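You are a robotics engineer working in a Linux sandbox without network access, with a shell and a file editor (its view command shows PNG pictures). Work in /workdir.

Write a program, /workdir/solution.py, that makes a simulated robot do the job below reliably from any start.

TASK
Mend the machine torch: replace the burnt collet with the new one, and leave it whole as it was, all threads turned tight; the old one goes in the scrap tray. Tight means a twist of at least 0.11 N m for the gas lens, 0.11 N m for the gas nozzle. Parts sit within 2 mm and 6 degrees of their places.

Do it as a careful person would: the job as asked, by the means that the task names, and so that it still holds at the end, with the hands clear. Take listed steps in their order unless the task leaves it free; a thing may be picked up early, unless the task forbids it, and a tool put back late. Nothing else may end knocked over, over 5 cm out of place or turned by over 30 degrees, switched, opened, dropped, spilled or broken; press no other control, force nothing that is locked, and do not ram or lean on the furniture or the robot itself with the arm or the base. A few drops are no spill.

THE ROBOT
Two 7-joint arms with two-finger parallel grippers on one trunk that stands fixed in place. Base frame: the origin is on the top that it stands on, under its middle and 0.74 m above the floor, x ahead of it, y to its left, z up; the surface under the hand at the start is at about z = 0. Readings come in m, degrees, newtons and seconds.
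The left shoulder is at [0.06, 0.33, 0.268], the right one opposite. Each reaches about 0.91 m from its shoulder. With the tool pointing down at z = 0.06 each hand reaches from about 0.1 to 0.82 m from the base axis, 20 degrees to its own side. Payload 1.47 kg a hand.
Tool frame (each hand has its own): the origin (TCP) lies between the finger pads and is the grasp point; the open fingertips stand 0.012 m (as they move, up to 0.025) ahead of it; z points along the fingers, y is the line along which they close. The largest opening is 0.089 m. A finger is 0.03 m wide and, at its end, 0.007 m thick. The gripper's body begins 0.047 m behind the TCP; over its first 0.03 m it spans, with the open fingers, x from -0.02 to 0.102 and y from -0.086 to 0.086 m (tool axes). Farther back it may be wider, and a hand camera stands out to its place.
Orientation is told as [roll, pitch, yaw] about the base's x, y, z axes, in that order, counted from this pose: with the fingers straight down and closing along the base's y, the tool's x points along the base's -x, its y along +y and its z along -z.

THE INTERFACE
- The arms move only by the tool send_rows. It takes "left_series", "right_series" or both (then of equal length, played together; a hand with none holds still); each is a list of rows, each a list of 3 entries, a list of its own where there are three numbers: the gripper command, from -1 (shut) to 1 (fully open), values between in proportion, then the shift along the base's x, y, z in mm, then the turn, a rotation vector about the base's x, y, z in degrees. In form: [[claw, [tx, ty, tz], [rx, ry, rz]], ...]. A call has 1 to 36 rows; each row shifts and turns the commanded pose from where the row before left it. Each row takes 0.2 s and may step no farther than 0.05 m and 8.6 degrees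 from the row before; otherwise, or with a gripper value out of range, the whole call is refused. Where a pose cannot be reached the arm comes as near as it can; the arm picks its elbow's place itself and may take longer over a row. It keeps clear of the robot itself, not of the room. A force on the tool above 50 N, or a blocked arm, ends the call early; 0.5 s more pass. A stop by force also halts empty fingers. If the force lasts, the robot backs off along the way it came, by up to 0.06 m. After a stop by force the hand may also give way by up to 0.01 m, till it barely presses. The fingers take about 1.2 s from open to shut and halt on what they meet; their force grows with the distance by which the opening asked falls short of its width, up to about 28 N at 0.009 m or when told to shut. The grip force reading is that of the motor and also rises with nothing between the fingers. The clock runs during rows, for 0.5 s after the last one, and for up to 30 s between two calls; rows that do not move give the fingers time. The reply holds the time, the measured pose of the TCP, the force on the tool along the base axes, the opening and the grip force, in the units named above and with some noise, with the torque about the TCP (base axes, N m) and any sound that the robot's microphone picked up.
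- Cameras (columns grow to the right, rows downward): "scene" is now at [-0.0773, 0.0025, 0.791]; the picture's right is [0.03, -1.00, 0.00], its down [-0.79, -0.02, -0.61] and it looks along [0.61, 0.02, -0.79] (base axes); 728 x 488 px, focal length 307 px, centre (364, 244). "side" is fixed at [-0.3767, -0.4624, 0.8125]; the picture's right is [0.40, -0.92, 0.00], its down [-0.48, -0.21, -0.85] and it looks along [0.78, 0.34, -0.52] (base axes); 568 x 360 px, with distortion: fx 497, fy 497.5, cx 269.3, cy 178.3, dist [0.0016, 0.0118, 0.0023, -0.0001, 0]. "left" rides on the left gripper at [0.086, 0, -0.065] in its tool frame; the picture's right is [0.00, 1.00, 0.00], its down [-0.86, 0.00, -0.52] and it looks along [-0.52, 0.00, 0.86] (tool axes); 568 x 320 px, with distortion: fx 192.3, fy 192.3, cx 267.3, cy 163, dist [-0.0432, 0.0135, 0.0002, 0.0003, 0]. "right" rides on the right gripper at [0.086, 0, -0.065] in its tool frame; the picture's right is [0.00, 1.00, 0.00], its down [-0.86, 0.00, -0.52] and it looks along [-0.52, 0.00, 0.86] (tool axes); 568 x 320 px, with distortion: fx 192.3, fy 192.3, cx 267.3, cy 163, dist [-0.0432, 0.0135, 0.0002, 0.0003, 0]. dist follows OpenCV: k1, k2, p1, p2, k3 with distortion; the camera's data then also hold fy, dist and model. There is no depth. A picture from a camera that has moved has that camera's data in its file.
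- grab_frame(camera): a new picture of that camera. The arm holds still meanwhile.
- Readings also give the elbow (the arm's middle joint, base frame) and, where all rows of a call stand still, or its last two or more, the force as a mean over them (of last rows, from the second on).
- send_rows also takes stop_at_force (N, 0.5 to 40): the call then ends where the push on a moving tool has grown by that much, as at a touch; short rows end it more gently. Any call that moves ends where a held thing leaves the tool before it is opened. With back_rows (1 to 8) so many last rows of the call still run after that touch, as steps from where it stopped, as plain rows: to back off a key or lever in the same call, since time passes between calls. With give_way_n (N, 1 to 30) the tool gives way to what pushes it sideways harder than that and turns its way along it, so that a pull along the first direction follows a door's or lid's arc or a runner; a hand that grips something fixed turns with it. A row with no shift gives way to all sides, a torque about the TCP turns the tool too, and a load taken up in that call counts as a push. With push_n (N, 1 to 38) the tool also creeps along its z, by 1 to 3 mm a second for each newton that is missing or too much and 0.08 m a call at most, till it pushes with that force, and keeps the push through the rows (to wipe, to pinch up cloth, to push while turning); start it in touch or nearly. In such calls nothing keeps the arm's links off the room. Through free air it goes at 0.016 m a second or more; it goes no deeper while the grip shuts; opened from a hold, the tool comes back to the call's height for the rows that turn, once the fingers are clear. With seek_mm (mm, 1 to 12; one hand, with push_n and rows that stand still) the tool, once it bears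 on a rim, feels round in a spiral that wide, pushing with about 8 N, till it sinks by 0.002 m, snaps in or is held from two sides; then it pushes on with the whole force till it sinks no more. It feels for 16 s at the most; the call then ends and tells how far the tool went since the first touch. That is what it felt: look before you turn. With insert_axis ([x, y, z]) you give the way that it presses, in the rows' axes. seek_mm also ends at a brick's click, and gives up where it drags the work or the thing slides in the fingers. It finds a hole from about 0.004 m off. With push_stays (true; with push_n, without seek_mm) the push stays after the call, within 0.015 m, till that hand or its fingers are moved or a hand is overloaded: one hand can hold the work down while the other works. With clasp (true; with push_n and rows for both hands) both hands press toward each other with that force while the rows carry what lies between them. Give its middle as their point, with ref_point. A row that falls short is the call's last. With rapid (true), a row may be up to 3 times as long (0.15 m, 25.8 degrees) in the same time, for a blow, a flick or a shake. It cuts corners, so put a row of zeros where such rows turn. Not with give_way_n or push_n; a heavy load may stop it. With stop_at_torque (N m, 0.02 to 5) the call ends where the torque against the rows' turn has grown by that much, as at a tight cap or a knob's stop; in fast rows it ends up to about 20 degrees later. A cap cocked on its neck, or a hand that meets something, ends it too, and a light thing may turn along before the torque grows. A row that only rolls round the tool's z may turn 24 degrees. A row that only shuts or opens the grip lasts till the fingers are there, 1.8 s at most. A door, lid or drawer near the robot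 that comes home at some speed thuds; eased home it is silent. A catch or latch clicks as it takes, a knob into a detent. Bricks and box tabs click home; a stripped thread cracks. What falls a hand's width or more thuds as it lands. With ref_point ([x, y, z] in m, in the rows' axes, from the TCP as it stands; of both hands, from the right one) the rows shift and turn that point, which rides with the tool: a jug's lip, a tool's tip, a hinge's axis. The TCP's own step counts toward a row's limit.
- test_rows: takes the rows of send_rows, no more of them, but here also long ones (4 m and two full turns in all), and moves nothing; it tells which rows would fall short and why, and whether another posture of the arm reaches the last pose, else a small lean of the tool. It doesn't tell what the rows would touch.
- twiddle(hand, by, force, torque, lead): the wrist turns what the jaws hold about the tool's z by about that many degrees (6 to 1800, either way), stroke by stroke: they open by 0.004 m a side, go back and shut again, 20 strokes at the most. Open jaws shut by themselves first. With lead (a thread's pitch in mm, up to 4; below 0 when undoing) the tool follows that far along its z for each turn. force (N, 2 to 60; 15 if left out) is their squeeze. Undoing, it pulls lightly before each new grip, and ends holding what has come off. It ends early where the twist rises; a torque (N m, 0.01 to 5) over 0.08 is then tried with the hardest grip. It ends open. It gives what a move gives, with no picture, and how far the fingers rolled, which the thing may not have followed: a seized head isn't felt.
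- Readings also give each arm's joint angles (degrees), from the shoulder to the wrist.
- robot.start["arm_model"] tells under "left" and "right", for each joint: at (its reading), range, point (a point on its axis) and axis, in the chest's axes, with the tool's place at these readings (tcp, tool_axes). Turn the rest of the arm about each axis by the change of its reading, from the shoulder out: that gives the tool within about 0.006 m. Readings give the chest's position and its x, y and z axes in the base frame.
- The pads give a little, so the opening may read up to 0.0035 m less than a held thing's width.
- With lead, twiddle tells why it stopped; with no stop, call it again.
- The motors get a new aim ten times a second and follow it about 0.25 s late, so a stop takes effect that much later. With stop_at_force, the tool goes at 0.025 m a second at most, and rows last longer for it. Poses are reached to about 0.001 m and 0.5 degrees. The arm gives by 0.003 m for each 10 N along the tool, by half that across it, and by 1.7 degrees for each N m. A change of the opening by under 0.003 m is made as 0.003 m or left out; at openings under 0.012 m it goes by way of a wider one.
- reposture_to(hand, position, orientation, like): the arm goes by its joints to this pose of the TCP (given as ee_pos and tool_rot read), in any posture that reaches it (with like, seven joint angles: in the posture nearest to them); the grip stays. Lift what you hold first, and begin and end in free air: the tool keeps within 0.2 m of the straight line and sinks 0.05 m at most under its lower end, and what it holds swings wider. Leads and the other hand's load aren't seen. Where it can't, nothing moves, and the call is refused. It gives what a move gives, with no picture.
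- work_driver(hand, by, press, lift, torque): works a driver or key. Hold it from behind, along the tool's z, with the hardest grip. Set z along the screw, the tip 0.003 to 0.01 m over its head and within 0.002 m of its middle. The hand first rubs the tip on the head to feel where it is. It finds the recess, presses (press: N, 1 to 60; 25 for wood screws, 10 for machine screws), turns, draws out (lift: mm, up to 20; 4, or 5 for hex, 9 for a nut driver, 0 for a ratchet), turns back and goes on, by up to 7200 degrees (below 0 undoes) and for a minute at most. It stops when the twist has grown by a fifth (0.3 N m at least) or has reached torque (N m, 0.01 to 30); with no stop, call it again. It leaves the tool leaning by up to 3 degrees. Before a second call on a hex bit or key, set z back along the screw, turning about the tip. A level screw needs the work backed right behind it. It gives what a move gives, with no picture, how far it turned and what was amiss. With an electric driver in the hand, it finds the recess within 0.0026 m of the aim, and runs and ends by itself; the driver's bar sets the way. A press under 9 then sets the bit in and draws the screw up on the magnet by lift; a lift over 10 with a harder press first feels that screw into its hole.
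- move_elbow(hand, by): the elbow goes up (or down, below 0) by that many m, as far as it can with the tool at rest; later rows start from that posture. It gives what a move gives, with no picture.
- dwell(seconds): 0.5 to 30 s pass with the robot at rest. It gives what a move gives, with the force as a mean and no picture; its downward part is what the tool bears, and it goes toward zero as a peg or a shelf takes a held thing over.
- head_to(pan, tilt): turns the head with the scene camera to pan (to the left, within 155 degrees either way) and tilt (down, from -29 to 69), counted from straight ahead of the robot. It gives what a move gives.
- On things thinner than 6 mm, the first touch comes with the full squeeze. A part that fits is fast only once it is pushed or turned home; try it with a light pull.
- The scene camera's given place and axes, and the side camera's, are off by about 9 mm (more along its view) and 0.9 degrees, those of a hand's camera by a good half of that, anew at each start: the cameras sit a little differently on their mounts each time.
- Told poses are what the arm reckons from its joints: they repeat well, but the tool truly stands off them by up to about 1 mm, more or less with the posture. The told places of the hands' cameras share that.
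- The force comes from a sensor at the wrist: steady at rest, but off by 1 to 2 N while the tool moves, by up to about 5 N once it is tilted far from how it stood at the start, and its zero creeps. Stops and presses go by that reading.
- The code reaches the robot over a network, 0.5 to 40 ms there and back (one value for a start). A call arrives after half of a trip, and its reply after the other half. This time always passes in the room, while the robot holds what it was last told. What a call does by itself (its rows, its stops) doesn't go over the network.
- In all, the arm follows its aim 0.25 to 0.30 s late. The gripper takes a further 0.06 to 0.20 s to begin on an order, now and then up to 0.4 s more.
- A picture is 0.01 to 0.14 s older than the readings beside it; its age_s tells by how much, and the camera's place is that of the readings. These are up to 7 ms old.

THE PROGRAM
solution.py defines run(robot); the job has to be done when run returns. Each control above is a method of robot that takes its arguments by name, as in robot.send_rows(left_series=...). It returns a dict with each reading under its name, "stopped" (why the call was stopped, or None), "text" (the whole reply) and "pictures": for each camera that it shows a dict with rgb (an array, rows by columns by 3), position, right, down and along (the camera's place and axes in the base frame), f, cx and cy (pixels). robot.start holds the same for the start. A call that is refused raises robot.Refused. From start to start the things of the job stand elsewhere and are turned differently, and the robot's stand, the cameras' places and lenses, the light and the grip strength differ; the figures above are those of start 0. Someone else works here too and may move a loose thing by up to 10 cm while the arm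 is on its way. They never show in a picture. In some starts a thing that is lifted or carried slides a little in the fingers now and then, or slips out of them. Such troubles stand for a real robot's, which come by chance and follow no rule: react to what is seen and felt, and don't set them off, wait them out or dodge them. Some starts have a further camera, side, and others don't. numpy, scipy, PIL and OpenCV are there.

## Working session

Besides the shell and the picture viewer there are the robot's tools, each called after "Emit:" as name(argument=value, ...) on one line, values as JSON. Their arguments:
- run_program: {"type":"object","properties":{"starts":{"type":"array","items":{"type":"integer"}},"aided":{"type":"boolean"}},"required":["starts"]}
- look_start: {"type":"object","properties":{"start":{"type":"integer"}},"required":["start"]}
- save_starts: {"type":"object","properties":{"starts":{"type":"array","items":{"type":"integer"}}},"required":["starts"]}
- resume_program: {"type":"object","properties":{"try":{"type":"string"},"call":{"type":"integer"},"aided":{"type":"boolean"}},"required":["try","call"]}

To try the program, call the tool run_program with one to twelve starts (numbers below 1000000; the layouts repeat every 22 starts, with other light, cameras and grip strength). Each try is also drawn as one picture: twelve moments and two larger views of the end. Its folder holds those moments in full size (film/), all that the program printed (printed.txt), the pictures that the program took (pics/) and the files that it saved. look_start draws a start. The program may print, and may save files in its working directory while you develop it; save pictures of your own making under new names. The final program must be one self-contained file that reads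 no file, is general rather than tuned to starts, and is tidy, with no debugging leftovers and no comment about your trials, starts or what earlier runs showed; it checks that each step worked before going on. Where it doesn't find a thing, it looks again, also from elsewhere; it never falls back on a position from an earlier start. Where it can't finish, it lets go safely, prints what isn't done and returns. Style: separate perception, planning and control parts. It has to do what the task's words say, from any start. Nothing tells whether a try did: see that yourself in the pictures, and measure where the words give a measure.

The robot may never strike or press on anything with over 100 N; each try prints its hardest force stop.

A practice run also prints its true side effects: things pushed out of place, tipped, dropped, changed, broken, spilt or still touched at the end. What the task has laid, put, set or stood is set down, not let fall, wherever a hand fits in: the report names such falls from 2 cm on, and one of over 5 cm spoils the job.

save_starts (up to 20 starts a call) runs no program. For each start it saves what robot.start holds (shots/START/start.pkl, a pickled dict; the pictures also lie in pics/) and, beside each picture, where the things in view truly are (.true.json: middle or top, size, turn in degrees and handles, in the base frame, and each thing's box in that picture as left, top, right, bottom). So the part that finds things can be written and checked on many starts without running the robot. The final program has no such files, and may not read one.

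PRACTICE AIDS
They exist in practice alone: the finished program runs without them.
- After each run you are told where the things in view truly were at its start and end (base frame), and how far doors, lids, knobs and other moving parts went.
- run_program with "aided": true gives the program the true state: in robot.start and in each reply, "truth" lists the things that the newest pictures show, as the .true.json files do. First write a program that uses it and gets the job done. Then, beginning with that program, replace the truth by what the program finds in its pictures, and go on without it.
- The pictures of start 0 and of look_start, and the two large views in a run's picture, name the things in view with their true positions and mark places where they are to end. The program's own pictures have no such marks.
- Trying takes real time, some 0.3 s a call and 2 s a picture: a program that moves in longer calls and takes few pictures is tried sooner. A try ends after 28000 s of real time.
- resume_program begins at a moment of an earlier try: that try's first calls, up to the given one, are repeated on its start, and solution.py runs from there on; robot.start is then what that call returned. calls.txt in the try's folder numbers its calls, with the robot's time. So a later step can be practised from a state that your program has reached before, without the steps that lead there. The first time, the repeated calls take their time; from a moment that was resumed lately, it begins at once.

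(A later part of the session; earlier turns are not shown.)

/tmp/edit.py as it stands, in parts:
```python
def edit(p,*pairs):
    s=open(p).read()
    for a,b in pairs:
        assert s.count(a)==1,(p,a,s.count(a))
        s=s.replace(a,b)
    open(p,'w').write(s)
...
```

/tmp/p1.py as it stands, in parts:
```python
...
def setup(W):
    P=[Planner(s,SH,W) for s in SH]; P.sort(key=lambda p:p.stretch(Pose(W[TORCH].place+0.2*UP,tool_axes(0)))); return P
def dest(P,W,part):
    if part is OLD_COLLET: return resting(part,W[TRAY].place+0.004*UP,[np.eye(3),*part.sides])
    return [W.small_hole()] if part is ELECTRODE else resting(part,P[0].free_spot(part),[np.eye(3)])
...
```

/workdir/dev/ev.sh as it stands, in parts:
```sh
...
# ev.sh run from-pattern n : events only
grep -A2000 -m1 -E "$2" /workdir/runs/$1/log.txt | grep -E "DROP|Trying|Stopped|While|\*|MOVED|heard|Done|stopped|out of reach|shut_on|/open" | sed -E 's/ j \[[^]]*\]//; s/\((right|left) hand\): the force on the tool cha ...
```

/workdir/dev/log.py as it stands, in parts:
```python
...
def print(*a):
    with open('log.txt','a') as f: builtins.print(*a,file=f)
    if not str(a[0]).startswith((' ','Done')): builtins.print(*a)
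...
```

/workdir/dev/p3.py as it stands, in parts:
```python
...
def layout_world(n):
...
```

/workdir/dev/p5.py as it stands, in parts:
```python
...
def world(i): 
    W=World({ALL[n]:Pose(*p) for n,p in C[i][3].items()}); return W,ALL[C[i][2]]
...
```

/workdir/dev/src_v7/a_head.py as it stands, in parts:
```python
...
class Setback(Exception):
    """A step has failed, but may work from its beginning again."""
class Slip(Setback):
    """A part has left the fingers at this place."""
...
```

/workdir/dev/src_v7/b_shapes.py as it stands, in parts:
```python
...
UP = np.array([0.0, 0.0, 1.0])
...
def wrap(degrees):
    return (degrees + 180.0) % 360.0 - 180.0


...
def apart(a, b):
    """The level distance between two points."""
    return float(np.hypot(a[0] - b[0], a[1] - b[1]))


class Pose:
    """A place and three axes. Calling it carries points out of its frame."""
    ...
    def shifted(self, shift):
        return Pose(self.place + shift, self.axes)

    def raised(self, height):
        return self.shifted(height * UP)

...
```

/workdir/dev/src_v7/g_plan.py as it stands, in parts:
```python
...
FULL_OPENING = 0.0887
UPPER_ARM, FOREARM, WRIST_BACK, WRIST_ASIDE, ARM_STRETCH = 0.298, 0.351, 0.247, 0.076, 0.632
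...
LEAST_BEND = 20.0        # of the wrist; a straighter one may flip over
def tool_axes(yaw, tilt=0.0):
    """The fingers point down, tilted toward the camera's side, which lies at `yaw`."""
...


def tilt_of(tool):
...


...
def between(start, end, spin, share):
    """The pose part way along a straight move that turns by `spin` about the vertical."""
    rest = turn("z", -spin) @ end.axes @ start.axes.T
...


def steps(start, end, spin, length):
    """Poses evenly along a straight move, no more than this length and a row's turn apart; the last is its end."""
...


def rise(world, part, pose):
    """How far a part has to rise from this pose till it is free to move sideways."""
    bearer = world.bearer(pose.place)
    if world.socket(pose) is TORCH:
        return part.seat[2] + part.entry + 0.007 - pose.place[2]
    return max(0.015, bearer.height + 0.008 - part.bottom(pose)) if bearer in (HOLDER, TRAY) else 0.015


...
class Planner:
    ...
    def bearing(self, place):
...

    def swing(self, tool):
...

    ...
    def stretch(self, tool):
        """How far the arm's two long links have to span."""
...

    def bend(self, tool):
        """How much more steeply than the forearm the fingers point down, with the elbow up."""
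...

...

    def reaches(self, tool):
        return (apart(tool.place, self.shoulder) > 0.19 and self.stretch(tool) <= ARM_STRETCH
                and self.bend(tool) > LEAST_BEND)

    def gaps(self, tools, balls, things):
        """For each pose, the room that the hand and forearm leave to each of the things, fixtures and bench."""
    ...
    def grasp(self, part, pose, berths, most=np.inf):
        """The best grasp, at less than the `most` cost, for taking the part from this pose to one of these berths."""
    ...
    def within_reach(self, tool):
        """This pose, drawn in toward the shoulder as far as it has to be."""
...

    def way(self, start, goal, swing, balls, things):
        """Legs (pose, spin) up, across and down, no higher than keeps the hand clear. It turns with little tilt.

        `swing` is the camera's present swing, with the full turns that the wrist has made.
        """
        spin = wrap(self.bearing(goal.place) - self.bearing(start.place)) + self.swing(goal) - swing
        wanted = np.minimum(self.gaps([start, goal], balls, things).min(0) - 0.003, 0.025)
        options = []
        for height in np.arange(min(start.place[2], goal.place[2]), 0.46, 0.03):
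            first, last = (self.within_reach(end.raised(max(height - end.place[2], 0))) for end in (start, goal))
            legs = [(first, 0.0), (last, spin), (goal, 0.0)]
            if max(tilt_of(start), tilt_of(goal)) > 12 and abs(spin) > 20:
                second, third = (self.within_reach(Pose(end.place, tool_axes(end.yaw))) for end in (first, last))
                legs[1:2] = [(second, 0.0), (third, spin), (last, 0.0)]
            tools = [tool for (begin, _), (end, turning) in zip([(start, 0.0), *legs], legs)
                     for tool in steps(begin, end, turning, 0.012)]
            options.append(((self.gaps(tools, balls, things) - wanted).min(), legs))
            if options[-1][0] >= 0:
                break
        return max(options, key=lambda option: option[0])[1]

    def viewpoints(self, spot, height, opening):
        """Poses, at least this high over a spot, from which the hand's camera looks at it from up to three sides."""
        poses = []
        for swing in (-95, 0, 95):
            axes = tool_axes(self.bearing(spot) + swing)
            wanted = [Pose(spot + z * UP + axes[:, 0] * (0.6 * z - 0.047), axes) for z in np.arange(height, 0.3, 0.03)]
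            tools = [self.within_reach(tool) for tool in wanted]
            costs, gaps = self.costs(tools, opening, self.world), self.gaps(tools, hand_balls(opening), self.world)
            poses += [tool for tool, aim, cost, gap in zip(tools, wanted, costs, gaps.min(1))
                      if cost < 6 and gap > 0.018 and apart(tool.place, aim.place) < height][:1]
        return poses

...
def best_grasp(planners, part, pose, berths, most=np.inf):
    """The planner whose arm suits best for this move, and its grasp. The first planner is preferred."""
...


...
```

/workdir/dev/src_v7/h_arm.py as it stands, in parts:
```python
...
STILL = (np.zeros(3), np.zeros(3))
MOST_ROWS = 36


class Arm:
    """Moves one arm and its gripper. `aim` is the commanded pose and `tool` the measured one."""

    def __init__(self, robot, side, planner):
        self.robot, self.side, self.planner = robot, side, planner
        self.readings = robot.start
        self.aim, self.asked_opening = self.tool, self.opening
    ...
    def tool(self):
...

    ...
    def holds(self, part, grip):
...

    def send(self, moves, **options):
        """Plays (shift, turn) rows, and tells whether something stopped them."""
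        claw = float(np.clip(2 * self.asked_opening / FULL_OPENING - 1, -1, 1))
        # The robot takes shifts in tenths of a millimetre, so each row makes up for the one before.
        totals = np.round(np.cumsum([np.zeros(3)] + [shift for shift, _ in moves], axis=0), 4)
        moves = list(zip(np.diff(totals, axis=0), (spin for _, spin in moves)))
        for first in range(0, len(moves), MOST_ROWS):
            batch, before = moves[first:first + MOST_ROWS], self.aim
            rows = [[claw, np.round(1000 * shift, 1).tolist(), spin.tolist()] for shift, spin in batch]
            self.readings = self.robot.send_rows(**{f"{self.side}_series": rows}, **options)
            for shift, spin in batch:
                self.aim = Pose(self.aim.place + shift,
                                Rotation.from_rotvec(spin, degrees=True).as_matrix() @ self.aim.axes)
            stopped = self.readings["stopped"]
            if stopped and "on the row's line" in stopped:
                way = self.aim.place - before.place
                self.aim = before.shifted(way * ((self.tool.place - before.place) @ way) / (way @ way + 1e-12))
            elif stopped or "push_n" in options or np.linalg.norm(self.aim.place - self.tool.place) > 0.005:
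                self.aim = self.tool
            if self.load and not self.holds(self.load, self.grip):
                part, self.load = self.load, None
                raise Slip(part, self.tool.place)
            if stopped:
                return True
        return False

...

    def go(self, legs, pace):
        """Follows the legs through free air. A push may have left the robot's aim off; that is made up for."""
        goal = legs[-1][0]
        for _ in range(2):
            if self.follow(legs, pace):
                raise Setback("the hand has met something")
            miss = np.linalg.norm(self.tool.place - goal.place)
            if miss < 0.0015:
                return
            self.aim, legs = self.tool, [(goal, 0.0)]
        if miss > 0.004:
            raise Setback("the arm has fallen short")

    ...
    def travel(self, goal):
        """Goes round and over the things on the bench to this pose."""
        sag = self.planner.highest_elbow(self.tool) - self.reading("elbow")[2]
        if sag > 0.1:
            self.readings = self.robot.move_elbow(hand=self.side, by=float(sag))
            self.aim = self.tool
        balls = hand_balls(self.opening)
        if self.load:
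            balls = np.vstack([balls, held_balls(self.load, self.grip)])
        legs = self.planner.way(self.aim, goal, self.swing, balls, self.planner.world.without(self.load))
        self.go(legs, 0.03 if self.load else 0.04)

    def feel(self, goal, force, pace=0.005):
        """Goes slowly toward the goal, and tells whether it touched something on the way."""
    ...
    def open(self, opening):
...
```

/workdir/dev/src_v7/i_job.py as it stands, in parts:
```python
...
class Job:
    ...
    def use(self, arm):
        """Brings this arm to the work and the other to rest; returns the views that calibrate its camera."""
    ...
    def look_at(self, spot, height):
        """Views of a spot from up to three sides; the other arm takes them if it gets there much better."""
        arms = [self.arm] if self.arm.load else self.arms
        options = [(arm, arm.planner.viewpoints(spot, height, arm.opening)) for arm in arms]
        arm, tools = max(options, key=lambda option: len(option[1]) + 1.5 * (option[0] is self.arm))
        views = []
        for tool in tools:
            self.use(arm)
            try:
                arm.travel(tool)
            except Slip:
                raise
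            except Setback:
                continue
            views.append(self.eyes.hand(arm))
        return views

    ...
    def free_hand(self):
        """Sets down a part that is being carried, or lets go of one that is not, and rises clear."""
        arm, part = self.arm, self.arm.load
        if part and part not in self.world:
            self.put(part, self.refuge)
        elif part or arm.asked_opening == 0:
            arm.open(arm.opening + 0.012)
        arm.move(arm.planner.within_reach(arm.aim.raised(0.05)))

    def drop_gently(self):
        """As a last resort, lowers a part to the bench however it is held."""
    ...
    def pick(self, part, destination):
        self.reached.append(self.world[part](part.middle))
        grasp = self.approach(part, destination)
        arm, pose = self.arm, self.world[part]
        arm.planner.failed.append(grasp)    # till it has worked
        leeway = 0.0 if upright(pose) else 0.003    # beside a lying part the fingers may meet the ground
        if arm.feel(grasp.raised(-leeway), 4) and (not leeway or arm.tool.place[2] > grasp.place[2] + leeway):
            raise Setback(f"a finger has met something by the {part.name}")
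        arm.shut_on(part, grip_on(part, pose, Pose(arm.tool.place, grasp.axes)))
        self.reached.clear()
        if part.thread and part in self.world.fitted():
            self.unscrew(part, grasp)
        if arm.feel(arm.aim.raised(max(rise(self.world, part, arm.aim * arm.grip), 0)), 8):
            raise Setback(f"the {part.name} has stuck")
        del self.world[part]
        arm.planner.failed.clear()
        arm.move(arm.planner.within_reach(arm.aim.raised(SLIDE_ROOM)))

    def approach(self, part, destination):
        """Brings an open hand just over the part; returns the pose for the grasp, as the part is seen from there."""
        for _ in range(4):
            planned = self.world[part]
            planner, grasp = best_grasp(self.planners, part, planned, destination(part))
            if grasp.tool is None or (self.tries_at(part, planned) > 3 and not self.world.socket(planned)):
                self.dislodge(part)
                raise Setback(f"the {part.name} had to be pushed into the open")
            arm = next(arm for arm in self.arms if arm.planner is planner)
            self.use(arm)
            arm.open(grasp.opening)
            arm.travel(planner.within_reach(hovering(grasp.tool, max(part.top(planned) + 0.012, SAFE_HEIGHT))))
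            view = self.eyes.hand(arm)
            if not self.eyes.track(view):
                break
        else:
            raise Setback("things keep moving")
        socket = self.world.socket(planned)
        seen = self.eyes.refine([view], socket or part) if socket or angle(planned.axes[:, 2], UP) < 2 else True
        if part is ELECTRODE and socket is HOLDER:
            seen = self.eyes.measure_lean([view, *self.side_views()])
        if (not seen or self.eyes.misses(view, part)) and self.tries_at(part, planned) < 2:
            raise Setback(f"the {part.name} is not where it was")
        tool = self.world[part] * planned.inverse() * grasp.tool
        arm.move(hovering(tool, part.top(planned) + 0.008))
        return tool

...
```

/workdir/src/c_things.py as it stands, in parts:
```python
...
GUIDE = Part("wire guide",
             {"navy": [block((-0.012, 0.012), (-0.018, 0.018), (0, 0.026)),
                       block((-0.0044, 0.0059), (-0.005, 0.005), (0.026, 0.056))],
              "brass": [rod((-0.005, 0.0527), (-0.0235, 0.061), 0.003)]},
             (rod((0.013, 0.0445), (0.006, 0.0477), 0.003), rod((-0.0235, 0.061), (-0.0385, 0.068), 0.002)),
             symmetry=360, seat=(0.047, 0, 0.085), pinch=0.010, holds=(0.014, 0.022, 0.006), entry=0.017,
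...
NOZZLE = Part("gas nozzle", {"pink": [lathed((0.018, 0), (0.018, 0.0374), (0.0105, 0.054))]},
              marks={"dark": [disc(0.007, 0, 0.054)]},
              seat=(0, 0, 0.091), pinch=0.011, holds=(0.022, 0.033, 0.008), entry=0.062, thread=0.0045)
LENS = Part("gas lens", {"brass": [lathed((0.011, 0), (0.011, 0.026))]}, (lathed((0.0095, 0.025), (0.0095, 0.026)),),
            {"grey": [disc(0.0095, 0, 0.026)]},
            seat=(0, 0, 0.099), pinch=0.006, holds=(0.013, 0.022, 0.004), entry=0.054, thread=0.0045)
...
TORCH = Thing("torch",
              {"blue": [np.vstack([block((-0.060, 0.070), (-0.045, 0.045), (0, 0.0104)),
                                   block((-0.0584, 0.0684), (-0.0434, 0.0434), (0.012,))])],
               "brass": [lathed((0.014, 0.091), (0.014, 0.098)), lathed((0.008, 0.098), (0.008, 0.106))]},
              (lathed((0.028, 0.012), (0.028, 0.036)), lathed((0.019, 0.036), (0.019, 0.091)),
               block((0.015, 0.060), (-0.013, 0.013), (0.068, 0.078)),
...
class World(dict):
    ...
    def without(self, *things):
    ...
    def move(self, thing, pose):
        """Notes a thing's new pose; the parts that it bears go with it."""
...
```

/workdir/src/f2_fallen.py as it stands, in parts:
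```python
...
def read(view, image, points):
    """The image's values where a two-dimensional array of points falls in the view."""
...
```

```bash
cd /workdir && grep -H "out of reach" runs/029*/log.txt runs/030_start70[023458]/log.txt | sed -E 's/ F \[[^]]*\]//; s/ e \[[^]]*\]//; s/ Tz [-0-9.]*//; s/hand out of reach, approached as far as the arm can//' | cut -c1-300 | head -20
python3 - <<'E'
exec(open('dev/edit.py').read())
edit('src/g_plan.py',
('''def rise(world''','''def waypoints(start, legs, length):
    """The poses of all the steps along these legs (pose, spin), from the start on. Each leg ends with a pause."""
    tools = [start]
    for goal, spin in legs:
        tools += steps(tools[-1], goal, spin, length) + [goal]
    return tools


def rise(world'''),
('''    def reaches(self, tool):
        return (apart(tool.place, self.shoulder) > 0.19 and self.stretch(tool) <= ARM_STRETCH
                and self.bend(tool) > LEAST_BEND)
''','''    def elbow_room(self, tool):
        """How much nearer to the shoulder the wrist may come before the arm is folded up."""
        return apart(tool((0, 0, -WRIST_BACK)), self.shoulder) - 0.19

    def reaches(self, tool):
        return self.elbow_room(tool) > 0 and self.stretch(tool) <= ARM_STRETCH and self.bend(tool) > LEAST_BEND
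'''))
between('src/g_plan.py','    def way(self','    def viewpoints','''    def route(self, start, goal, spin, height, ahead):
        """Legs (pose, spin) up to a height, across and down. It turns with little tilt, so far `ahead` of the robot."""
        first, last = (self.within_reach(end.raised(max(height - end.place[2], 0))) for end in (start, goal))
        if not ahead and (max(tilt_of(start), tilt_of(goal)) < 12 or abs(spin) < 20):
            return [(first, 0.0), (last, spin), (goal, 0.0)]
        second, third = (self.within_reach(Pose((max(end.place[0], ahead), *end.place[1:]), tool_axes(end.yaw)))
                         for end in (first, last))
        return [(first, 0.0), (second, 0.0), (third, spin), (last, 0.0), (goal, 0.0)]

    def ways(self, start, goal, swing, balls, things):
        """Yields the routes that keep the hand clear, the lowest first, and then the least tight of the others.

        `swing` is the camera's present swing, with the full turns that the wrist has made.
        """
        def rooms(tools):
            return np.column_stack([self.gaps(tools, balls, things), [self.elbow_room(tool) for tool in tools]])

        spin = wrap(self.bearing(goal.place) - self.bearing(start.place)) + self.swing(goal) - swing
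        wanted, tight = np.minimum(rooms([start, goal]).min(0) - 0.003, 0.025), []
        for ahead, height in product((0.0, 0.3), np.arange(min(start.place[2], goal.place[2]), 0.46, 0.03)):
            legs = self.route(start, goal, spin, height, ahead)
            lack = (wanted - rooms(waypoints(start, legs, 0.012))).max()
            if lack <= 0:
                yield legs
            else:
                tight.append((lack, legs))
        yield from (legs for _, legs in sorted(tight, key=lambda option: option[0])[:3])

''')
between('src/h_arm.py','    def send(self','    def go(self','''    def rows(self, moves):
        """These (shift, turn) pairs as the robot takes them."""
        claw = float(np.clip(2 * self.asked_opening / FULL_OPENING - 1, -1, 1))
        rows = [[claw, np.round(1000 * shift, 1).tolist(), spin.tolist()] for shift, spin in moves]
        return {f"{self.side}_series": rows}

    def send(self, moves, **options):
        """Plays (shift, turn) rows as far as the arm follows them, and tells whether something stopped them."""
        # The robot takes shifts in tenths of a millimetre, so each row makes up for the one before.
        totals = np.round(np.cumsum([np.zeros(3)] + [shift for shift, _ in moves], axis=0), 4)
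        moves = list(zip(np.diff(totals, axis=0), (spin for _, spin in moves)))
        for first in range(0, len(moves), MOST_ROWS):
            batch, before = moves[first:first + MOST_ROWS], self.aim
            self.readings = self.robot.send_rows(**self.rows(batch), **options)
            for shift, spin in batch:
                self.aim = Pose(self.aim.place + shift,
                                Rotation.from_rotvec(spin, degrees=True).as_matrix() @ self.aim.axes)
            stopped = self.readings["stopped"]
            short = "out of reach" in self.readings["text"] or np.linalg.norm(self.aim.place - self.tool.place) > 0.005
            if stopped and "on the row's line" in stopped:
                way = self.aim.place - before.place
                self.aim = before.shifted(way * ((self.tool.place - before.place) @ way) / (way @ way + 1e-12))
            elif stopped or short or "push_n" in options:
                self.aim = self.tool
            if self.load and not self.holds(self.load, self.grip):
                part, self.load = self.load, None
                raise Slip(part, self.tool.place)
            if stopped or short:
                break
        return bool(stopped)

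    def follow(self, legs, pace, **options):
        """Goes straight from pose to pose; each leg is (pose, spin about the vertical)."""
        return self.send(moves_through(waypoints(self.aim, legs, pace)), **options)

    def can_follow(self, legs):
        """Asks the robot whether these legs are in reach and clear of its own body."""
        tools = waypoints(self.aim, legs, 0.03)
        picked = np.linspace(0, len(tools) - 1, min(len(tools), MOST_ROWS + 1)).round().astype(int)
        return "fall short" not in self.robot.test_rows(**self.rows(moves_through([tools[k] for k in picked])))["text"]

''')
edit('src/h_arm.py',
('''MOST_ROWS = 36

''','''MOST_ROWS = 36


def moves_through(tools):
    """The (shift, turn) pairs that lead from each of these poses to the next."""
    return [(b.place - a.place, Rotation.from_matrix(b.axes @ a.axes.T).as_rotvec(degrees=True))
            for a, b in zip(tools, tools[1:])]

'''),
('''        legs = self.planner.way(self.aim, goal, self.swing, balls, self.planner.world.without(self.load))
        self.go(legs, 0.03 if self.load else 0.04)
''','''        ways = self.planner.ways(self.aim, goal, self.swing, balls, self.planner.world.without(self.load))
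        legs = next(filter(self.can_follow, ways), None)
        if legs is None:
            raise Setback("the arm has no way to its goal")
        self.go(legs, 0.03 if self.load else 0.04)
'''))
E
grep -n "\.way(" -r src dev/*.py | head
```

```text
runs/029_start603/log.txt:      r travel/go/follow 49 t 521.8 p [0.1282, -0.2702, 0.2618] r [-0.1, 0.2, -114.7] w 0.042 j [-118, 88, 173, 160, -7, 108, -6] right : row 1 (row 1: the arm would meet the robot's body; short by 0.013 m and 8.0 degrees)
runs/029_start603/log.txt:      r travel/go/follow 18 t 522.5 p [0.1282, -0.2702, 0.2618] r [-0.1, 0.2, -114.7] w 0.042 j [-118, 88, 173, 160, -7, 108, -6] right : row 1 (row 1: the arm would meet the robot's body; short by 0.022 m and 8.0 degrees)
runs/029_start603/log.txt:      r travel/go/follow 22 t 523.6 p [0.1282, -0.2702, 0.2618] r [-0.1, 0.2, -114.7] w 0.042 j [-118, 88, 173, 160, -7, 108, -6] right : row 3 (row 3: the arm would meet the robot's body; short by 0.026 m and 8.0 degrees)
runs/029_start603/log.txt:      r travel/go/follow 18 t 524.4 p [0.1282, -0.2702, 0.2618] r [-0.1, 0.2, -114.7] w 0.042 j [-118, 88, 173, 160, -7, 108, -6] right : row 1 (row 1: the arm would meet the robot's body; short by 0.026 m and 8.0 degrees)
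runs/029_start603/log.txt:      r travel/go/follow 14 t 525.5 p [0.1282, -0.2702, 0.2618] r [-0.1, 0.2, -114.7] w 0.042 j [-118, 88, 173, 160, -7, 108, -6] right : row 3 (row 3: the arm would meet the robot's body; short by 0.036 m and 4.0 degrees)
runs/029_start603/log.txt:      r travel/go/follow 10 t 526.2 p [0.1282, -0.2702, 0.2618] r [-0.1, 0.2, -114.7] w 0.042 j [-118, 88, 173, 160, -7, 108, -6] right : row 1 (row 1: the arm would meet the robot's body; short by 0.036 m and 4.0 degrees)
runs/029_start603/log.txt:      r travel/go/follow 32 t 527.4 p [0.1282, -0.2702, 0.2618] r [-0.1, 0.2, -114.7] w 0.042 j [-118, 88, 173, 160, -7, 108, -6] right : row 3 (row 3: the arm would meet the robot's body; short by 0.02 m and 8.0 degrees)
runs/029_start603/log.txt:      r travel/go/follow 20 t 528.1 p [0.1282, -0.2702, 0.2618] r [-0.1, 0.2, -114.7] w 0.042 j [-118, 88, 173, 160, -7, 108, -6] right : row 1 (row 1: the arm would meet the robot's body; short by 0.028 m and 8.0 degrees)
runs/029_start603/log.txt:      r travel/go/follow 21 t 529.3 p [0.1283, -0.2714, 0.2618] r [-0.1, 0.2, -115.2] w 0.042 j [-118, 88, 173, 160, -7, 108, -5] right : row 3 (row 3: the arm would meet the robot's body; short by 0.037 m and 7.0 degrees)
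runs/029_start603/log.txt:      r travel/go/follow 17 t 530.0 p [0.1283, -0.2713, 0.2618] r [-0.1, 0.2, -115.2] w 0.042 j [-118, 88, 173, 160, -7, 108, -5] right : row 1 (row 1: the arm would meet the robot's body; short by 0.038 m and 7.0 degrees)
runs/029_start603/log.txt:      r travel/go/follow 18 t 531.1 p [0.1413, -0.2854, 0.2604] r [-0.2, 0.3, -115.7] w 0.042 j [-117, 90, 168, 159, -11, 109, -6] right : row 3 (row 3: the arm would meet the robot's body; short by 0.019 m and 1.0 degrees)
runs/029_start603/log.txt:      r travel/go/follow 14 t 531.9 p [0.1412, -0.2854, 0.2603] r [-0.1, 0.2, -115.7] w 0.042 j [-117, 90, 169, 159, -11, 109, -6] right : row 1 (row 1: the arm would meet the robot's body; short by 0.037 m and 1.0 degrees)
runs/030_start708/log.txt:      l travel/go/follow 27 t 1157.7 p [0.1452, -0.139, 0.3732] r [0.0, 0.0, 16.2] w 0.0743 j [40, 0, 39, 92, 0, 87, -83] left : row 5 (row 5: the arm would meet the other arm; short by 0.032 m and 0.0 degrees)
runs/030_start708/log.txt:      l travel/go/follow 13 t 1158.8 p [0.1696, -0.1508, 0.3436] r [0.0, -0.1, 35.5] w 0.0743 j [39, 3, 38, 94, -2, 82, -65] left : row 3 (row 3: the arm would meet the other arm; short by 0.009 m and 4.0 degrees)
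runs/030_start708/log.txt:      l travel/go/follow 27 t 1160.0 p [0.1696, -0.1507, 0.3435] r [0.0, -0.1, 35.9] w 0.0743 j [39, 3, 38, 94, -2, 82, -65] left : row 3 (row 3: the arm would meet the other arm; short by 0.009 m and 7.0 degrees)
runs/030_start708/log.txt:      l travel/go/follow 23 t 1160.8 p [0.1696, -0.1507, 0.3435] r [0.0, -0.1, 35.9] w 0.0743 j [39, 3, 38, 94, -2, 82, -65] left : row 1 (row 1: the arm would meet the other arm; short by 0.009 m and 8.0 degrees)
runs/030_start708/log.txt:      l travel/go/follow 10 t 1162.1 p [0.1696, -0.1507, 0.3435] r [0.0, -0.1, 35.9] w 0.0743 j [39, 3, 38, 94, -2, 82, -65] left : row 3 (row 3: the arm would meet the other arm; short by 0.039 m and 4.0 degrees)
runs/030_start708/log.txt:      l travel/go/follow 6 t 1162.9 p [0.1696, -0.1507, 0.3435] r [0.0, -0.1, 35.9] w 0.0743 j [39, 3, 38, 94, -2, 82, -65] left : row 1 (row 1: the arm would meet the other arm; short by 0.039 m and 4.0 degrees)
runs/030_start708/log.txt:      l travel/go/follow 15 t 1164.1 p [0.1696, -0.1507, 0.3435] r [0.0, -0.1, 35.9] w 0.0743 j [39, 3, 38, 94, -2, 82, -65] left : row 3 (row 3: the arm would meet the other arm; short by 0.017 m and 7.0 degrees)
runs/030_start708/log.txt:      l travel/go/follow 11 t 1164.9 p [0.1696, -0.1507, 0.3435] r [0.0, -0.1, 35.9] w 0.0743 j [39, 3, 38, 94, -2, 82, -65] left : row 1 (row 1: the arm would meet the other arm; short by 0.02 m and 7.0 degrees)
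```

```bash
cd /workdir && python3 - <<'E'
import re,glob,numpy as np
for f in sorted(glob.glob('runs/02[6-9]*/log.txt')+glob.glob('runs/030*/log.txt')):
    J=np.array([eval(m) for m in re.findall(r' j (\[[^]]*\])',open(f).read())])
    if len(J) and (np.abs(J[:,0]).max()>120 or np.abs(J[:,2]).max()>100 or np.abs(J[:,4]).max()>100): print(f,J.min(0),J.max(0))
E
grep -n -E "^ +r " runs/030_start709/log.txt | sed -E 's#/follow/send2?##; s/ F \[[^]]*\]//; s/ e \[[^]]*\]//; s/ Tz [-0-9.]*//' | awk -F: '$1>225 && $1<280' | cut -c1-170
```

```text
runs/026_start503/log.txt [-130  -63  -42   81  -62   23 -157] [ 72  75 156 170  53 132 137]
runs/026_start506/log.txt [-165 -100 -156   46  -91   41 -140] [172  67 149 145  55 145 145]
runs/027_start500/log.txt [-111  -42  -40   48  -58   32 -138] [ 64  83 154 115  -3 149 113]
runs/027_start501/log.txt [ -45  -86 -175   45  -67   36 -136] [175  94  40 167  79 156 142]
runs/027_start502/log.txt [-159  -87  -42   47  -61   29 -145] [ 86  68 152 164  84 159 119]
runs/027_start504/log.txt [-155  -88 -157   48  -61   36 -140] [102  84 151 154  83 163 129]
runs/027_start505/log.txt [-151  -67 -157   46  -55   19 -140] [108  78 162 175  79 117 162]
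runs/027_start508/log.txt [-132  -74  -40   73  -56   27 -141] [ 64  71 152 167  67 131 138]
runs/027_start509/log.txt [-152  -75  -43   38  -51   31 -166] [ 76  63 149 167  74 116 125]
runs/027_start510/log.txt [ -55  -67  -42   48  -71   20 -159] [ 78  61 111 168  58 115 137]
runs/028_start600/log.txt [ -12  -48 -122   49  -33   21 -175] [114  54  42 173  45 109 111]
runs/028_start601/log.txt [-162  -69 -157   46  -50   33 -138] [141  67 147 152  55 124 116]
runs/028_start603/log.txt [-111  -57  -42   81  -32   23 -138] [ 72  14 122 170  57 110 111]
runs/028_start605/log.txt [-129  -71  -41   48  -58   40 -138] [ 66  83 156 170  54 105 126]
runs/028_start606/log.txt [-162  -84  -40   46  -59   33 -144] [ 90  62 150 152  53 151 114]
runs/029_start601/log.txt [-145  -59  -43   50  -51   23 -138] [ 70  73 159 175  66 113 115]
runs/029_start602/log.txt [ -40  -40  -40   49  -47   25 -142] [ 61  58 102 152  31 103 118]
runs/029_start603/log.txt [-157  -67  -42   46  -57   25 -138] [ 72  90 173 177  61 112 111]
runs/029_start606/log.txt [ -53  -48  -40   64  -48   24 -144] [ 65  50 126 165  56 104 121]
runs/029_start612/log.txt [ -54  -52  -41   54  -46   24 -138] [ 65  51 127 166  50 104 119]
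runs/029_start614/log.txt [-133  -64  -40   53  -37   31 -139] [ 63  53 145 158  57 104 114]
runs/029_start615/log.txt [-128  -60  -41   48  -36   35 -138] [ 68  46 143 152  57 105 114]
runs/029_start616/log.txt [-123  -61  -42   62  -45   32 -138] [ 71  48 134 161  66 109 119]
runs/029_start617/log.txt [-134  -63  -41   49  -48   24 -142] [ 69  55 146 159  54 105 121]
runs/029_start618/log.txt [ -60  -63  -40   95  -62   23 -166] [ 76  40 124 171  52 104 100]
runs/029_start619/log.txt [-131  -65  -39   51  -37   31 -143] [ 57  53 145 158  60 103 113]
runs/030_start700/log.txt [-150  -85  -41   47  -60   29 -141] [ 87  73 152 163  66 155 123]
runs/030_start701/log.txt [ -20  -69  -41   62  -27   41 -141] [140  38  78 177  46 104 104]
runs/030_start702/log.txt [ -41  -79 -108   48  -55   23 -141] [100  53  63 175  59 142 119]
runs/030_start703/log.txt [-150  -80  -56   47  -50   16 -162] [ 84  76 152 160  68 132 118]
runs/030_start704/log.txt [-168  -81  -44   47  -61   44 -146] [ 85  73 143 152  51 146 120]
runs/030_start705/log.txt [-175  -78  -51   46  -55   16 -143] [ 89  77 147 166  71 141 121]
runs/030_start706/log.txt [ -17  -64  -40   58  -80   41 -141] [134  85 122 176  52 131  98]
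runs/030_start707/log.txt [-157  -86 -110   45  -60   21 -145] [109  68 140 173  88 154 111]
runs/030_start708/log.txt [-142  -88  -45   47  -90   16 -175] [115  92 156 157  78 162 151]
runs/030_start709/log.txt [ -16  -83 -155   94  -54   23 -144] [175 117  49 176  94 127 100]
226:      r travel/go/follow 10 t 460.3 p [0.2247, -0.1006, 0.1529] r [0.1, -0.1, -120.4] w 0.0329 j [164, 70, -119, 154, 55, 83, -52] 
229:      r move/go/follow 2 t 461.4 p [0.2246, -0.1006, 0.1497] r [0.0, -0.1, -120.3] w 0.0329 j [164, 70, -119, 154, 55, 83, -52] 
230:      r pick/feel/follow 5 t 463.0 p [0.2247, -0.1002, 0.1326] r [0.0, 0.0, -120.3] w 0.0329 j [164, 69, -115, 155, 58, 81, -52] 
231:      r transfer/pick/shut_on 1 t 464.3 p [0.2248, -0.1002, 0.1326] r [0.0, 0.0, -120.3] w 0.0125 j [164, 69, -115, 155, 58, 81, -52] 
232:      r pick/feel/follow 7 t 466.3 p [0.2247, -0.1005, 0.1594] r [0.0, 0.0, -120.3] w 0.0125 j [164, 70, -120, 153, 54, 84, -52] 
233:      r move/go/follow 2 t 467.2 p [0.2242, -0.1011, 0.1776] r [0.0, 0.0, -120.4] w 0.0125 j [164, 70, -123, 151, 51, 86, -52] 
234:      r travel/go/follow 8 t 470.4 p [0.26, -0.04, 0.2003] r [0.1, 0.3, -119.4] w 0.0125 j [159, 53, -118, 139, 46, 78, -44] 
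236:      r put/carry/open 1 t 471.6 p [0.26, -0.04, 0.2003] r [0.1, 0.3, -119.4] w 0.0245 j [159, 53, -118, 139, 46, 78, -44] heard: thud
237:      r put/carry/open 1 t 473.0 p [0.26, -0.04, 0.2003] r [0.1, 0.3, -119.4] w 0.0 j [159, 53, -118, 139, 46, 78, -44] 
239:      r transfer/free_hand/open 1 t 474.3 p [0.26, -0.04, 0.2003] r [0.1, 0.3, -119.4] w 0.012 j [159, 53, -118, 139, 46, 78, -44] 
240:      r move/go/follow 3 t 475.5 p [0.2598, -0.0401, 0.2501] r [0.1, 0.3, -119.4] w 0.012 j [159, 53, -124, 133, 42, 85, -43] 
241:      r travel/go/follow 18 t 479.7 p [0.3305, -0.0974, 0.2302] r [-0.1, 0.2, 140.2] w 0.012 j [133, 68, -120, 133, 53, 94, 33] 
243:      r travel/go/follow 17 t 485.1 p [0.3116, 0.0344, 0.2307] r [-0.1, -0.1, -124.6] w 0.012 j [157, 18, -108, 121, 18, 65, -15] 
245:      r travel/go/follow 17 t 489.1 p [0.1806, 0.0047, 0.2303] r [0.2, -0.3, -29.5] w 0.012 j [173, 54, -121, 134, 44, 83, -119] 
247:      r travel/go/follow 29 t 496.7 p [0.2399, -0.1132, 0.2139] r [-0.2, 0.0, 139.3] w 0.012 j [146, 85, -127, 145, 55, 106, 34] 
249:      r travel/go/follow 17 t 501.9 p [0.2368, -0.0852, 0.214] r [0.1, 0.2, -126.0] w 0.012 j [162, 65, -126, 145, 46, 87, -44] 
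251:      r travel/go/follow 17 t 507.0 p [0.2089, -0.0914, 0.2139] r [0.1, 0.1, -30.6] w 0.012 j [175, 61, -131, 148, 41, 84, -131] 
254:      r pick/approach/open 1 t 523.1 p [0.2089, -0.0914, 0.2139] r [0.1, 0.1, -30.6] w 0.0329 j [175, 61, -131, 148, 41, 84, -131] 
255:      r travel/go/follow 11 t 525.9 p [0.2513, -0.0047, 0.1066] r [-0.2, 0.1, -73.8] w 0.0329 j [151, 59, -99, 140, 63, 72, -93] 
257:      r move/go/follow 4 t 527.3 p [0.2513, -0.0049, 0.0465] r [-0.2, 0.1, -73.8] w 0.0329 j [147, 53, -86, 142, 67, 60, -94] 
258:      r pick/feel/follow 6 t 529.1 p [0.2516, -0.0049, 0.0254] r [-0.2, 0.1, -73.8] w 0.0329 j [143, 50, -80, 142, 68, 54, -94] 
259:      r transfer/pick/shut_on 1 t 530.4 p [0.2516, -0.0049, 0.0254] r [-0.2, 0.1, -73.8] w 0.012 j [143, 50, -80, 142, 68, 54, -94] 
260:      r pick/feel/follow 4 t 531.8 p [0.2513, -0.0048, 0.0403] r [-0.2, 0.1, -73.8] w 0.012 j [146, 49, -84, 142, 66, 55, -93] 
261:      r move/go/follow 2 t 532.7 p [0.2511, -0.0054, 0.0583] r [-0.2, 0.1, -73.8] w 0.012 j [148, 48, -88, 142, 63, 57, -91] 
262:      r travel/go/follow 12 t 535.7 p [0.3503, 0.1277, 0.107] r [0.0, 0.0, -89.7] w 0.012 j [117, 55, -77, 105, 57, 70, -68] 
265:      r put/feel/follow 16 t 539.8 p [0.3497, 0.1281, 0.0375] r [0.0, 0.0, -91.2] w 0.012 j [114, 59, -69, 106, 63, 64, -69] 
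266:      r put/feel/follow 11 t 541.7 p [0.3493, 0.1284, 0.029] r [-0.1, 0.0, -91.1] w 0.012 j [114, 60, -68, 106, 64, 63, -69] stopped in row 7 (right hand): the force 
267:      r transfer/put/open 1 t 543.1 p [0.3493, 0.1284, 0.029] r [-0.1, 0.0, -91.1] w 0.0319 j [114, 60, -68, 106, 64, 63, -69] 
268:      r move/go/follow 2 t 544.0 p [0.35, 0.1282, 0.0543] r [0.0, 0.0, -91.1] w 0.0319 j [115, 57, -70, 106, 61, 65, -68] 
270:      r pick/approach/open 1 t 544.9 p [0.3497, 0.1282, 0.0541] r [-0.1, 0.0, -91.1] w 0.0319 j [115, 57, -70, 106, 61, 65, -68] 
271:      r travel/go/follow 15 t 548.5 p [0.1058, -0.0194, 0.107] r [0.1, 0.0, -59.8] w 0.0319 j [175, 97, -108, 150, 77, 105, -95] 
274:      r move/go/follow 3 t 549.8 p [0.1036, -0.0202, 0.0639] r [0.1, 0.0, -59.8] w 0.0319 j [175, 114, -101, 152, 91, 116, -94] 
275:      r pick/feel/follow 5 t 551.3 p [0.1054, -0.0194, 0.0518] r [-0.2, -0.3, -59.8] w 0.0319 j [175, 117, -99, 152, 94, 119, -93] right hand out of reach, approached
276:      r transfer/pick/shut_on 1 t 552.6 p [0.1053, -0.0194, 0.0517] r [-0.2, -0.3, -59.8] w 0.012 j [175, 117, -99, 152, 94, 119, -93] 
277:      r pick/feel/follow 4 t 554.0 p [0.1047, -0.0189, 0.0667] r [-0.2, -0.3, -59.8] w 0.012 j [174, 111, -102, 151, 89, 114, -94] 
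278:      r move/go/follow 2 t 555.0 p [0.1053, -0.019, 0.0849] r [-0.3, 0.0, -59.8] w 0.012 j [174, 106, -105, 150, 84, 112, -95] 
279:      r travel/go/follow 11 t 558.6 p [0.1802, -0.1224, 0.2001] r [0.0, -0.2, -81.6] w 0.012 j [158, 94, -130, 152, 54, 111, -98] 
```

```bash
cd /workdir && python3 - <<'E'
exec(open('dev/edit.py').read())
edit('src/i_job.py',
('''        arm.move(arm.planner.within_reach(arm.aim.raised(0.05)))

    def drop_gently''','''        arm.feel(arm.planner.within_reach(arm.aim.raised(0.05)), 10)

    def drop_gently'''),
('''        arm.planner.failed.append(grasp)    # till it has worked
''',''),
('''            self.use(arm)
            arm.open(grasp.opening)
''','''            self.use(arm)
            planner.failed.append(grasp.tool)   # till it has worked
            arm.open(grasp.opening)
'''),
('''                break
        else:
            raise Setback("things keep moving")''','''                break
            planner.failed.pop()
        else:
            raise Setback("things keep moving")'''))
E
sleep 200; f(){ sed -E 's/ wide rank.*widesock \[[^]]*\]//; s/ [0-9.]*s$//' $1; }; diff <(f /tmp/t3_base.txt) <(f /tmp/t3_new.txt) | grep -E "^>" | head -70; wc -l /tmp/t3_new.txt
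```

```text
> 522/51 burnt collet z 0.02 far 0.00 err [ 1.3 -1.7 -1.8] tilt 9/0 low 2.4
> 530/51 burnt collet z 0.02 far 0.01 err [ 0.9 -0.2 -0.5] tilt 0/0 low 4.0
> 520/37 electrode z 0.002 far 0.06 err [-1.6 -0.1  0. ] tilt 90/90 low 0.0
> 524/37 electrode z 0.032 far 0.03 err [-1.5  1.3  0. ] tilt 90/90 low 30.0
> 525/37 electrode z 0.008 far 0.06 err [0.6 1.  0.4] tilt 104/104 low 0.0
> 529/30 electrode z 0.002 far 0.08 err [1.2 0.4 0. ] tilt 90/90 low 0.0
> 530/37 electrode z 0.032 far 0.01 err [0.6 0.7 0. ] tilt 90/90 low 30.0
> 533/30 electrode z 0.002 far 0.08 err [0.9 1.2 0. ] tilt 90/90 low 0.0
> 522/30 gas lens z 0.011 far 0.02 err [ 0.9 -0.4 -0. ] tilt 90/90 low 0.0
> 525/23 gas lens z 0.011 far 0.08 err [ 0.3 -0.4  0. ] tilt 90/90 low 0.0
> 529/23 gas lens z 0.011 far 0.01 err [ 0.7 -0.7  0. ] tilt 90/90 low 0.0
> 520/16 gas nozzle z 0.018 far 0.03 err [-0.4  0.1 -0. ] tilt 90/90 low 0.0
> 522/23 gas nozzle z 0.018 far 0.14 err [ 1.  -0.5  0. ] tilt 90/90 low 0.0
> 525/16 gas nozzle z 0.018 far 0.13 err [-0.6 -0.4 -0. ] tilt 90/90 low 0.0
> 526/16 gas nozzle z 0.027 far 0.00 err [0.2 0.  0. ] tilt 0/0 low 0.0
> 527/23 gas nozzle z 0.027 far 0.01 err [ 0.6 -0.3  0. ] tilt 0/0 low 0.0
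> 528/16 gas nozzle z 0.027 far 0.02 err [ 0.1 -0.9 -0. ] tilt 0/0 low 0.0
66 /tmp/t3_new.txt
```

```bash
cd /workdir && sleep 120; f(){ sed -E 's/ wide rank.*widesock \[[^]]*\]//; s/ [0-9.]*s$//' $1; }; diff <(f /tmp/t3_base.txt) <(f /tmp/t3_new.txt) | grep -E "^>" | tail -12; wc -l /tmp/t3_new.txt; time OMP_NUM_THREADS=1 python3 dev/p3.py
```

```text
> 520/16 gas nozzle z 0.018 far 0.03 err [-0.4  0.1 -0. ] tilt 90/90 low 0.0
> 522/23 gas nozzle z 0.018 far 0.14 err [ 1.  -0.5  0. ] tilt 90/90 low 0.0
> 525/16 gas nozzle z 0.018 far 0.13 err [-0.6 -0.4 -0. ] tilt 90/90 low 0.0
> 526/16 gas nozzle z 0.027 far 0.00 err [0.2 0.  0. ] tilt 0/0 low 0.0
> 527/23 gas nozzle z 0.027 far 0.01 err [ 0.6 -0.3  0. ] tilt 0/0 low 0.0
> 528/16 gas nozzle z 0.027 far 0.02 err [ 0.1 -0.9 -0. ] tilt 0/0 low 0.0
> 527/58 new collet z 0.016 far 0.00 err [ 0.5  0.5 -0.5] tilt 0/0 low 0.0
> 528/51 new collet z 0.011 far 0.04 err [-0.7  0.2 -0.4] tilt 61/61 low 0.0
> 529/51 new collet z 0.016 far 0.00 err [ 0.6 -0.6 -0.5] tilt 0/0 low 0.0
> 527/16 wire guide z 0.035 far 0.02 err [ 0.7  0.8 -0.1] tilt 0/0 low -0.0
> 528/9 wire guide z 0.029 far 0.18 err [-0.2 -0.4  0.1] tilt 90/90 low 2.1
> 533/9 wire guide z 0.035 far 0.01 err [-0.7 -0.4 -0.1] tilt 0/0 low -0.0
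85 /tmp/t3_new.txt
0 r missing [] 0 3* 0 0 1 1 0 0 3* 0
1 r missing [] 0 3 0 0 0 1 0 0 3 0
2 r missing [] 3* NONE NONE 0 2 3 0 NONE NONE 3*
3 r missing ['leaflet'] 1/10 0 0 0 0 0 0 0 0 1/10
4 r missing ['leaflet'] 0 3 0 0 0 0 0 0 3 0
5 r missing [] 3* 3* NONE 0 2 6* 0 NONE 3* 3*
6 r missing ['leaflet'] 1/10 0 0 0 0 1/10 0 0 0 1/10
7 r missing ['leaflet'] 0 0 3* 0 0 3 0 3* 0 0
8 r missing ['leaflet'] 1/10 0 0 0 0 1 0 0 0 1/10
9 r missing [] NONE 0 0 9*/20 1 2 9*/20 0 0 NONE
10 r missing ['leaflet'] 0 3 0 0 0 2 0 0 3 0
11 r missing [] 0 2 0 0 1 3/10 0 0 2 0
12 r missing ['leaflet'] 0 3* 0 0 0 1 0 0 3* 0
13 r missing ['leaflet'] 0 0 2 0 0 0 0 2 0 0
14 r missing ['slotted block'] 4*/10 2 3 0 2 3* 0 3 2 4*/10
15 l missing ['spares holder', 'scrap tray', 'slotted block', 'leaflet'] 0 0 0 1 0 0 0
16 r missing ['leaflet'] 1/10 0 0 0 0 5*/10 1 0 0 1/10
17 l missing [] 0 0 0 0 9*/20 1 0 0 0 0
18 r missing ['leaflet'] 0 2 0 0 0 0 0 0 2 0
19 r missing [] 9*/20 2 3* 0 2 3 0 3* 2 9*/20
20 r missing ['leaflet'] 1/10 0 0 0 0 2 0 0 0 1/10
21 r missing [] 0 2 0 0 0 0 0 0 2 0
22 r missing [] 0 3* 0 0 1 1 0 0 3* 0
23 r missing ['leaflet'] 0 3 0 0 0 1 0 0 3 0
24 r missing ['slotted block'] 3* NONE NONE 0 2 3 0 NONE NONE 3*
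25 r missing ['leaflet'] 1/10 0 0 0 0 0 0 0 0 1/10
26 r missing ['leaflet'] 0 3 0 0 0 0 0 0 3 0
27 r missing ['slotted block'] 3* 3* NONE 0 2 6* 0 NONE 3* 3*
28 r missing ['leaflet'] 1/10 0 0 0 0 1/10 0 0 0 1/10
29 r missing ['leaflet'] 0 0 3* 0 0 3 0 3* 0 0
30 r missing ['leaflet'] 1/10 0 0 0 0 1 0 0 0 1/10
31 r missing [] NONE 0 0 9*/20 1 2 9*/20 0 0 NONE
32 r missing ['leaflet'] 0 3 0 0 0 2 0 0 3 0
33 r missing [] 0 2 0 0 1 3/10 0 0 2 0
34 r missing ['leaflet'] 0 3* 0 0 0 1 0 0 3* 0
35 r missing [] 0 0 2 0 1 0 0 2 0 0
36 r missing ['slotted block'] 4*/10 2 3 0 2 3* 0 3 2 4*/10
37 l missing ['spares holder', 'scrap tray', 'slotted block'] 0 0 0 1 0 0 0
38 r missing [] 1/10 0 0 0 1 6*/10 1 0 0 1/10
39 l missing [] 0 0 0 0 9*/20 1 0 0 0 0
real	0m16.403s
user	0m29.749s
sys	0m0.143s
```

```bash
cd /workdir && cat dev/p1.py | head -50; cat > /tmp/a.py <<'E'
lib3=1
exec(open('/workdir/dev/p3.py').read())
for n in (2,5,9,14,19):
    W=layout_world(n); P=setup(W); print(n,'torch',W[TORCH].place)
    for k,part in enumerate([GUIDE,NOZZLE,LENS]):
        b=dest(P,W,part); s=b[0].place
        pl,g=best_grasp(P,part,W[part],b)
        T=Pose(s+0.04*UP,tool_axes(P[0].bearing(s)))
        print(' ',part.name,s,g.cost,P[0].stretch(T),P[0].bend(T),P[0].elbow_room(T))
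        W[part]=b[0]
E
python3 /tmp/a.py
```

```text
exec(open('/workdir/dev/harn.py').read())
from multiprocessing import Pool
SH={'left':np.array([0.06,0.33,0.268]),'right':np.array([0.06,-0.33,0.268])}
def setup(W):
    P=[Planner(s,SH,W) for s in SH]; P.sort(key=lambda p:p.stretch(Pose(W[TORCH].place+0.2*UP,tool_axes(0)))); return P
def dest(P,W,part):
    if part is OLD_COLLET: return resting(part,W[TRAY].place+0.004*UP,[np.eye(3),*part.sides])
    return [W.small_hole()] if part is ELECTRODE else resting(part,P[0].free_spot(part),[np.eye(3)])
def plan(W,part):
    P=setup(W); t0=time.time(); txt=''; ok=False
    for _ in range(3):
        pose=W[part]; b=dest(P,W,part); stop=stopover(P,part,pose,b)
        pl,g=best_grasp(P,part,pose,[stop] if stop else b)
        if g.tool is None: txt+=' NONE'; break
        c,goal=pl.placing(part,grip_on(part,pose,g.tool),[stop] if stop else b)
        txt+=f" | {pl.side[0]}{'*' if pl is not P[0] else ''} {'stop' if stop else 'dest'} cost {g.cost:.0f} tilt {tilt_of(g.tool):.0f}>{tilt_of(goal):.0f} open {1000*g.opening:.0f} tips {1000*tips_height(g.tool):.1f}"
        if not stop: ok=True; break
        W[part]=stop
    return ok,txt+' %.1fs'%(time.time()-t0)
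def one(w):
    id,d,name,ww=w; W=World({ALL[n]:Pose(*p) for n,p in ww.items()}); part=ALL[name]
    head=f'{id} {name} {W[part].place} lean {angle(W[part].axes[:,2],UP):.0f} in {W.bearer(W[part].place) and W.bearer(W[part].place).name}'
    return head+plan(W,part)[1]
if __name__=='__main__' and 'lib' not in globals():
  with Pool(2) as p:
    for t in p.imap(one,pickle.load(open('/workdir/dev/fallen_worlds.pkl','rb'))): print(t,flush=True)
2 torch [ 0.225 -0.1    0.   ]
  wire guide [ 0.3648 -0.14    0.    ] 3.076745275697286 0.2838318068693223 39.074704122043535 0.16919515283758707
  gas nozzle [ 0.345 -0.36   0.   ] inf 0.21143003845726943 37.35948908611688 0.09657459761814202
  gas lens [ 0.305 -0.48   0.   ] inf 0.21212427828148625 37.35817752105144 0.09727164844446451
5 torch [ 0.225 -0.1    0.   ]
  wire guide [ 0.3648 -0.14    0.    ] 3.0870768363606493 0.2838318068693223 39.074704122043535 0.16919515283758707
  gas nozzle [ 0.345 -0.28   0.   ] 3.00228696122413 0.21419707201420832 37.356914956911176 0.09935272592460576
  gas lens [ 0.285 -0.5    0.   ] inf 0.2068761235553807 37.3795230559661 0.09200177304407148
9 torch [ 0.407 -0.371  0.   ]
  wire guide [ 0.3051 -0.4961  0.    ] inf 0.22096432931443422 37.37933243549304 0.10614593984304532
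  gas nozzle [ 0.5454 -0.5154  0.    ] 0.45790234233815647 0.44399028206609953 50.425215519735026 0.3295835553411946
  gas lens [ 0.4581 -0.6267  0.    ] 0.3339642282628731 0.42096648247150714 48.317246098436165 0.30653748865521335
14 torch [ 0.225 -0.1    0.   ]
  wire guide [ 0.3448 -0.32    0.    ] 4.404415844417971 0.20986704674151954 37.36410622381089 0.09500520880592223
  gas nozzle [ 0.365 -0.06   0.   ] 1.7644354157818898 0.3318832375496618 41.627722281696265 0.21733892522075526
  gas lens [ 0.305 -0.48   0.   ] inf 0.21212427828148625 37.35817752105144 0.09727164844446451
19 torch [ 0.225 -0.1    0.   ]
  wire guide [ 0.3448 -0.38    0.    ] 8.623044202087208 0.21403001607106148 37.356871135520734 0.09918500833637162
  gas nozzle [ 0.365 -0.06   0.   ] 1.9023945994553593 0.3318832375496618 41.627722281696265 0.21733892522075526
  gas lens [ 0.345 -0.16   0.   ] 3.008706032542447 0.2565553892274003 38.05773957156488 0.14185087012090236
```

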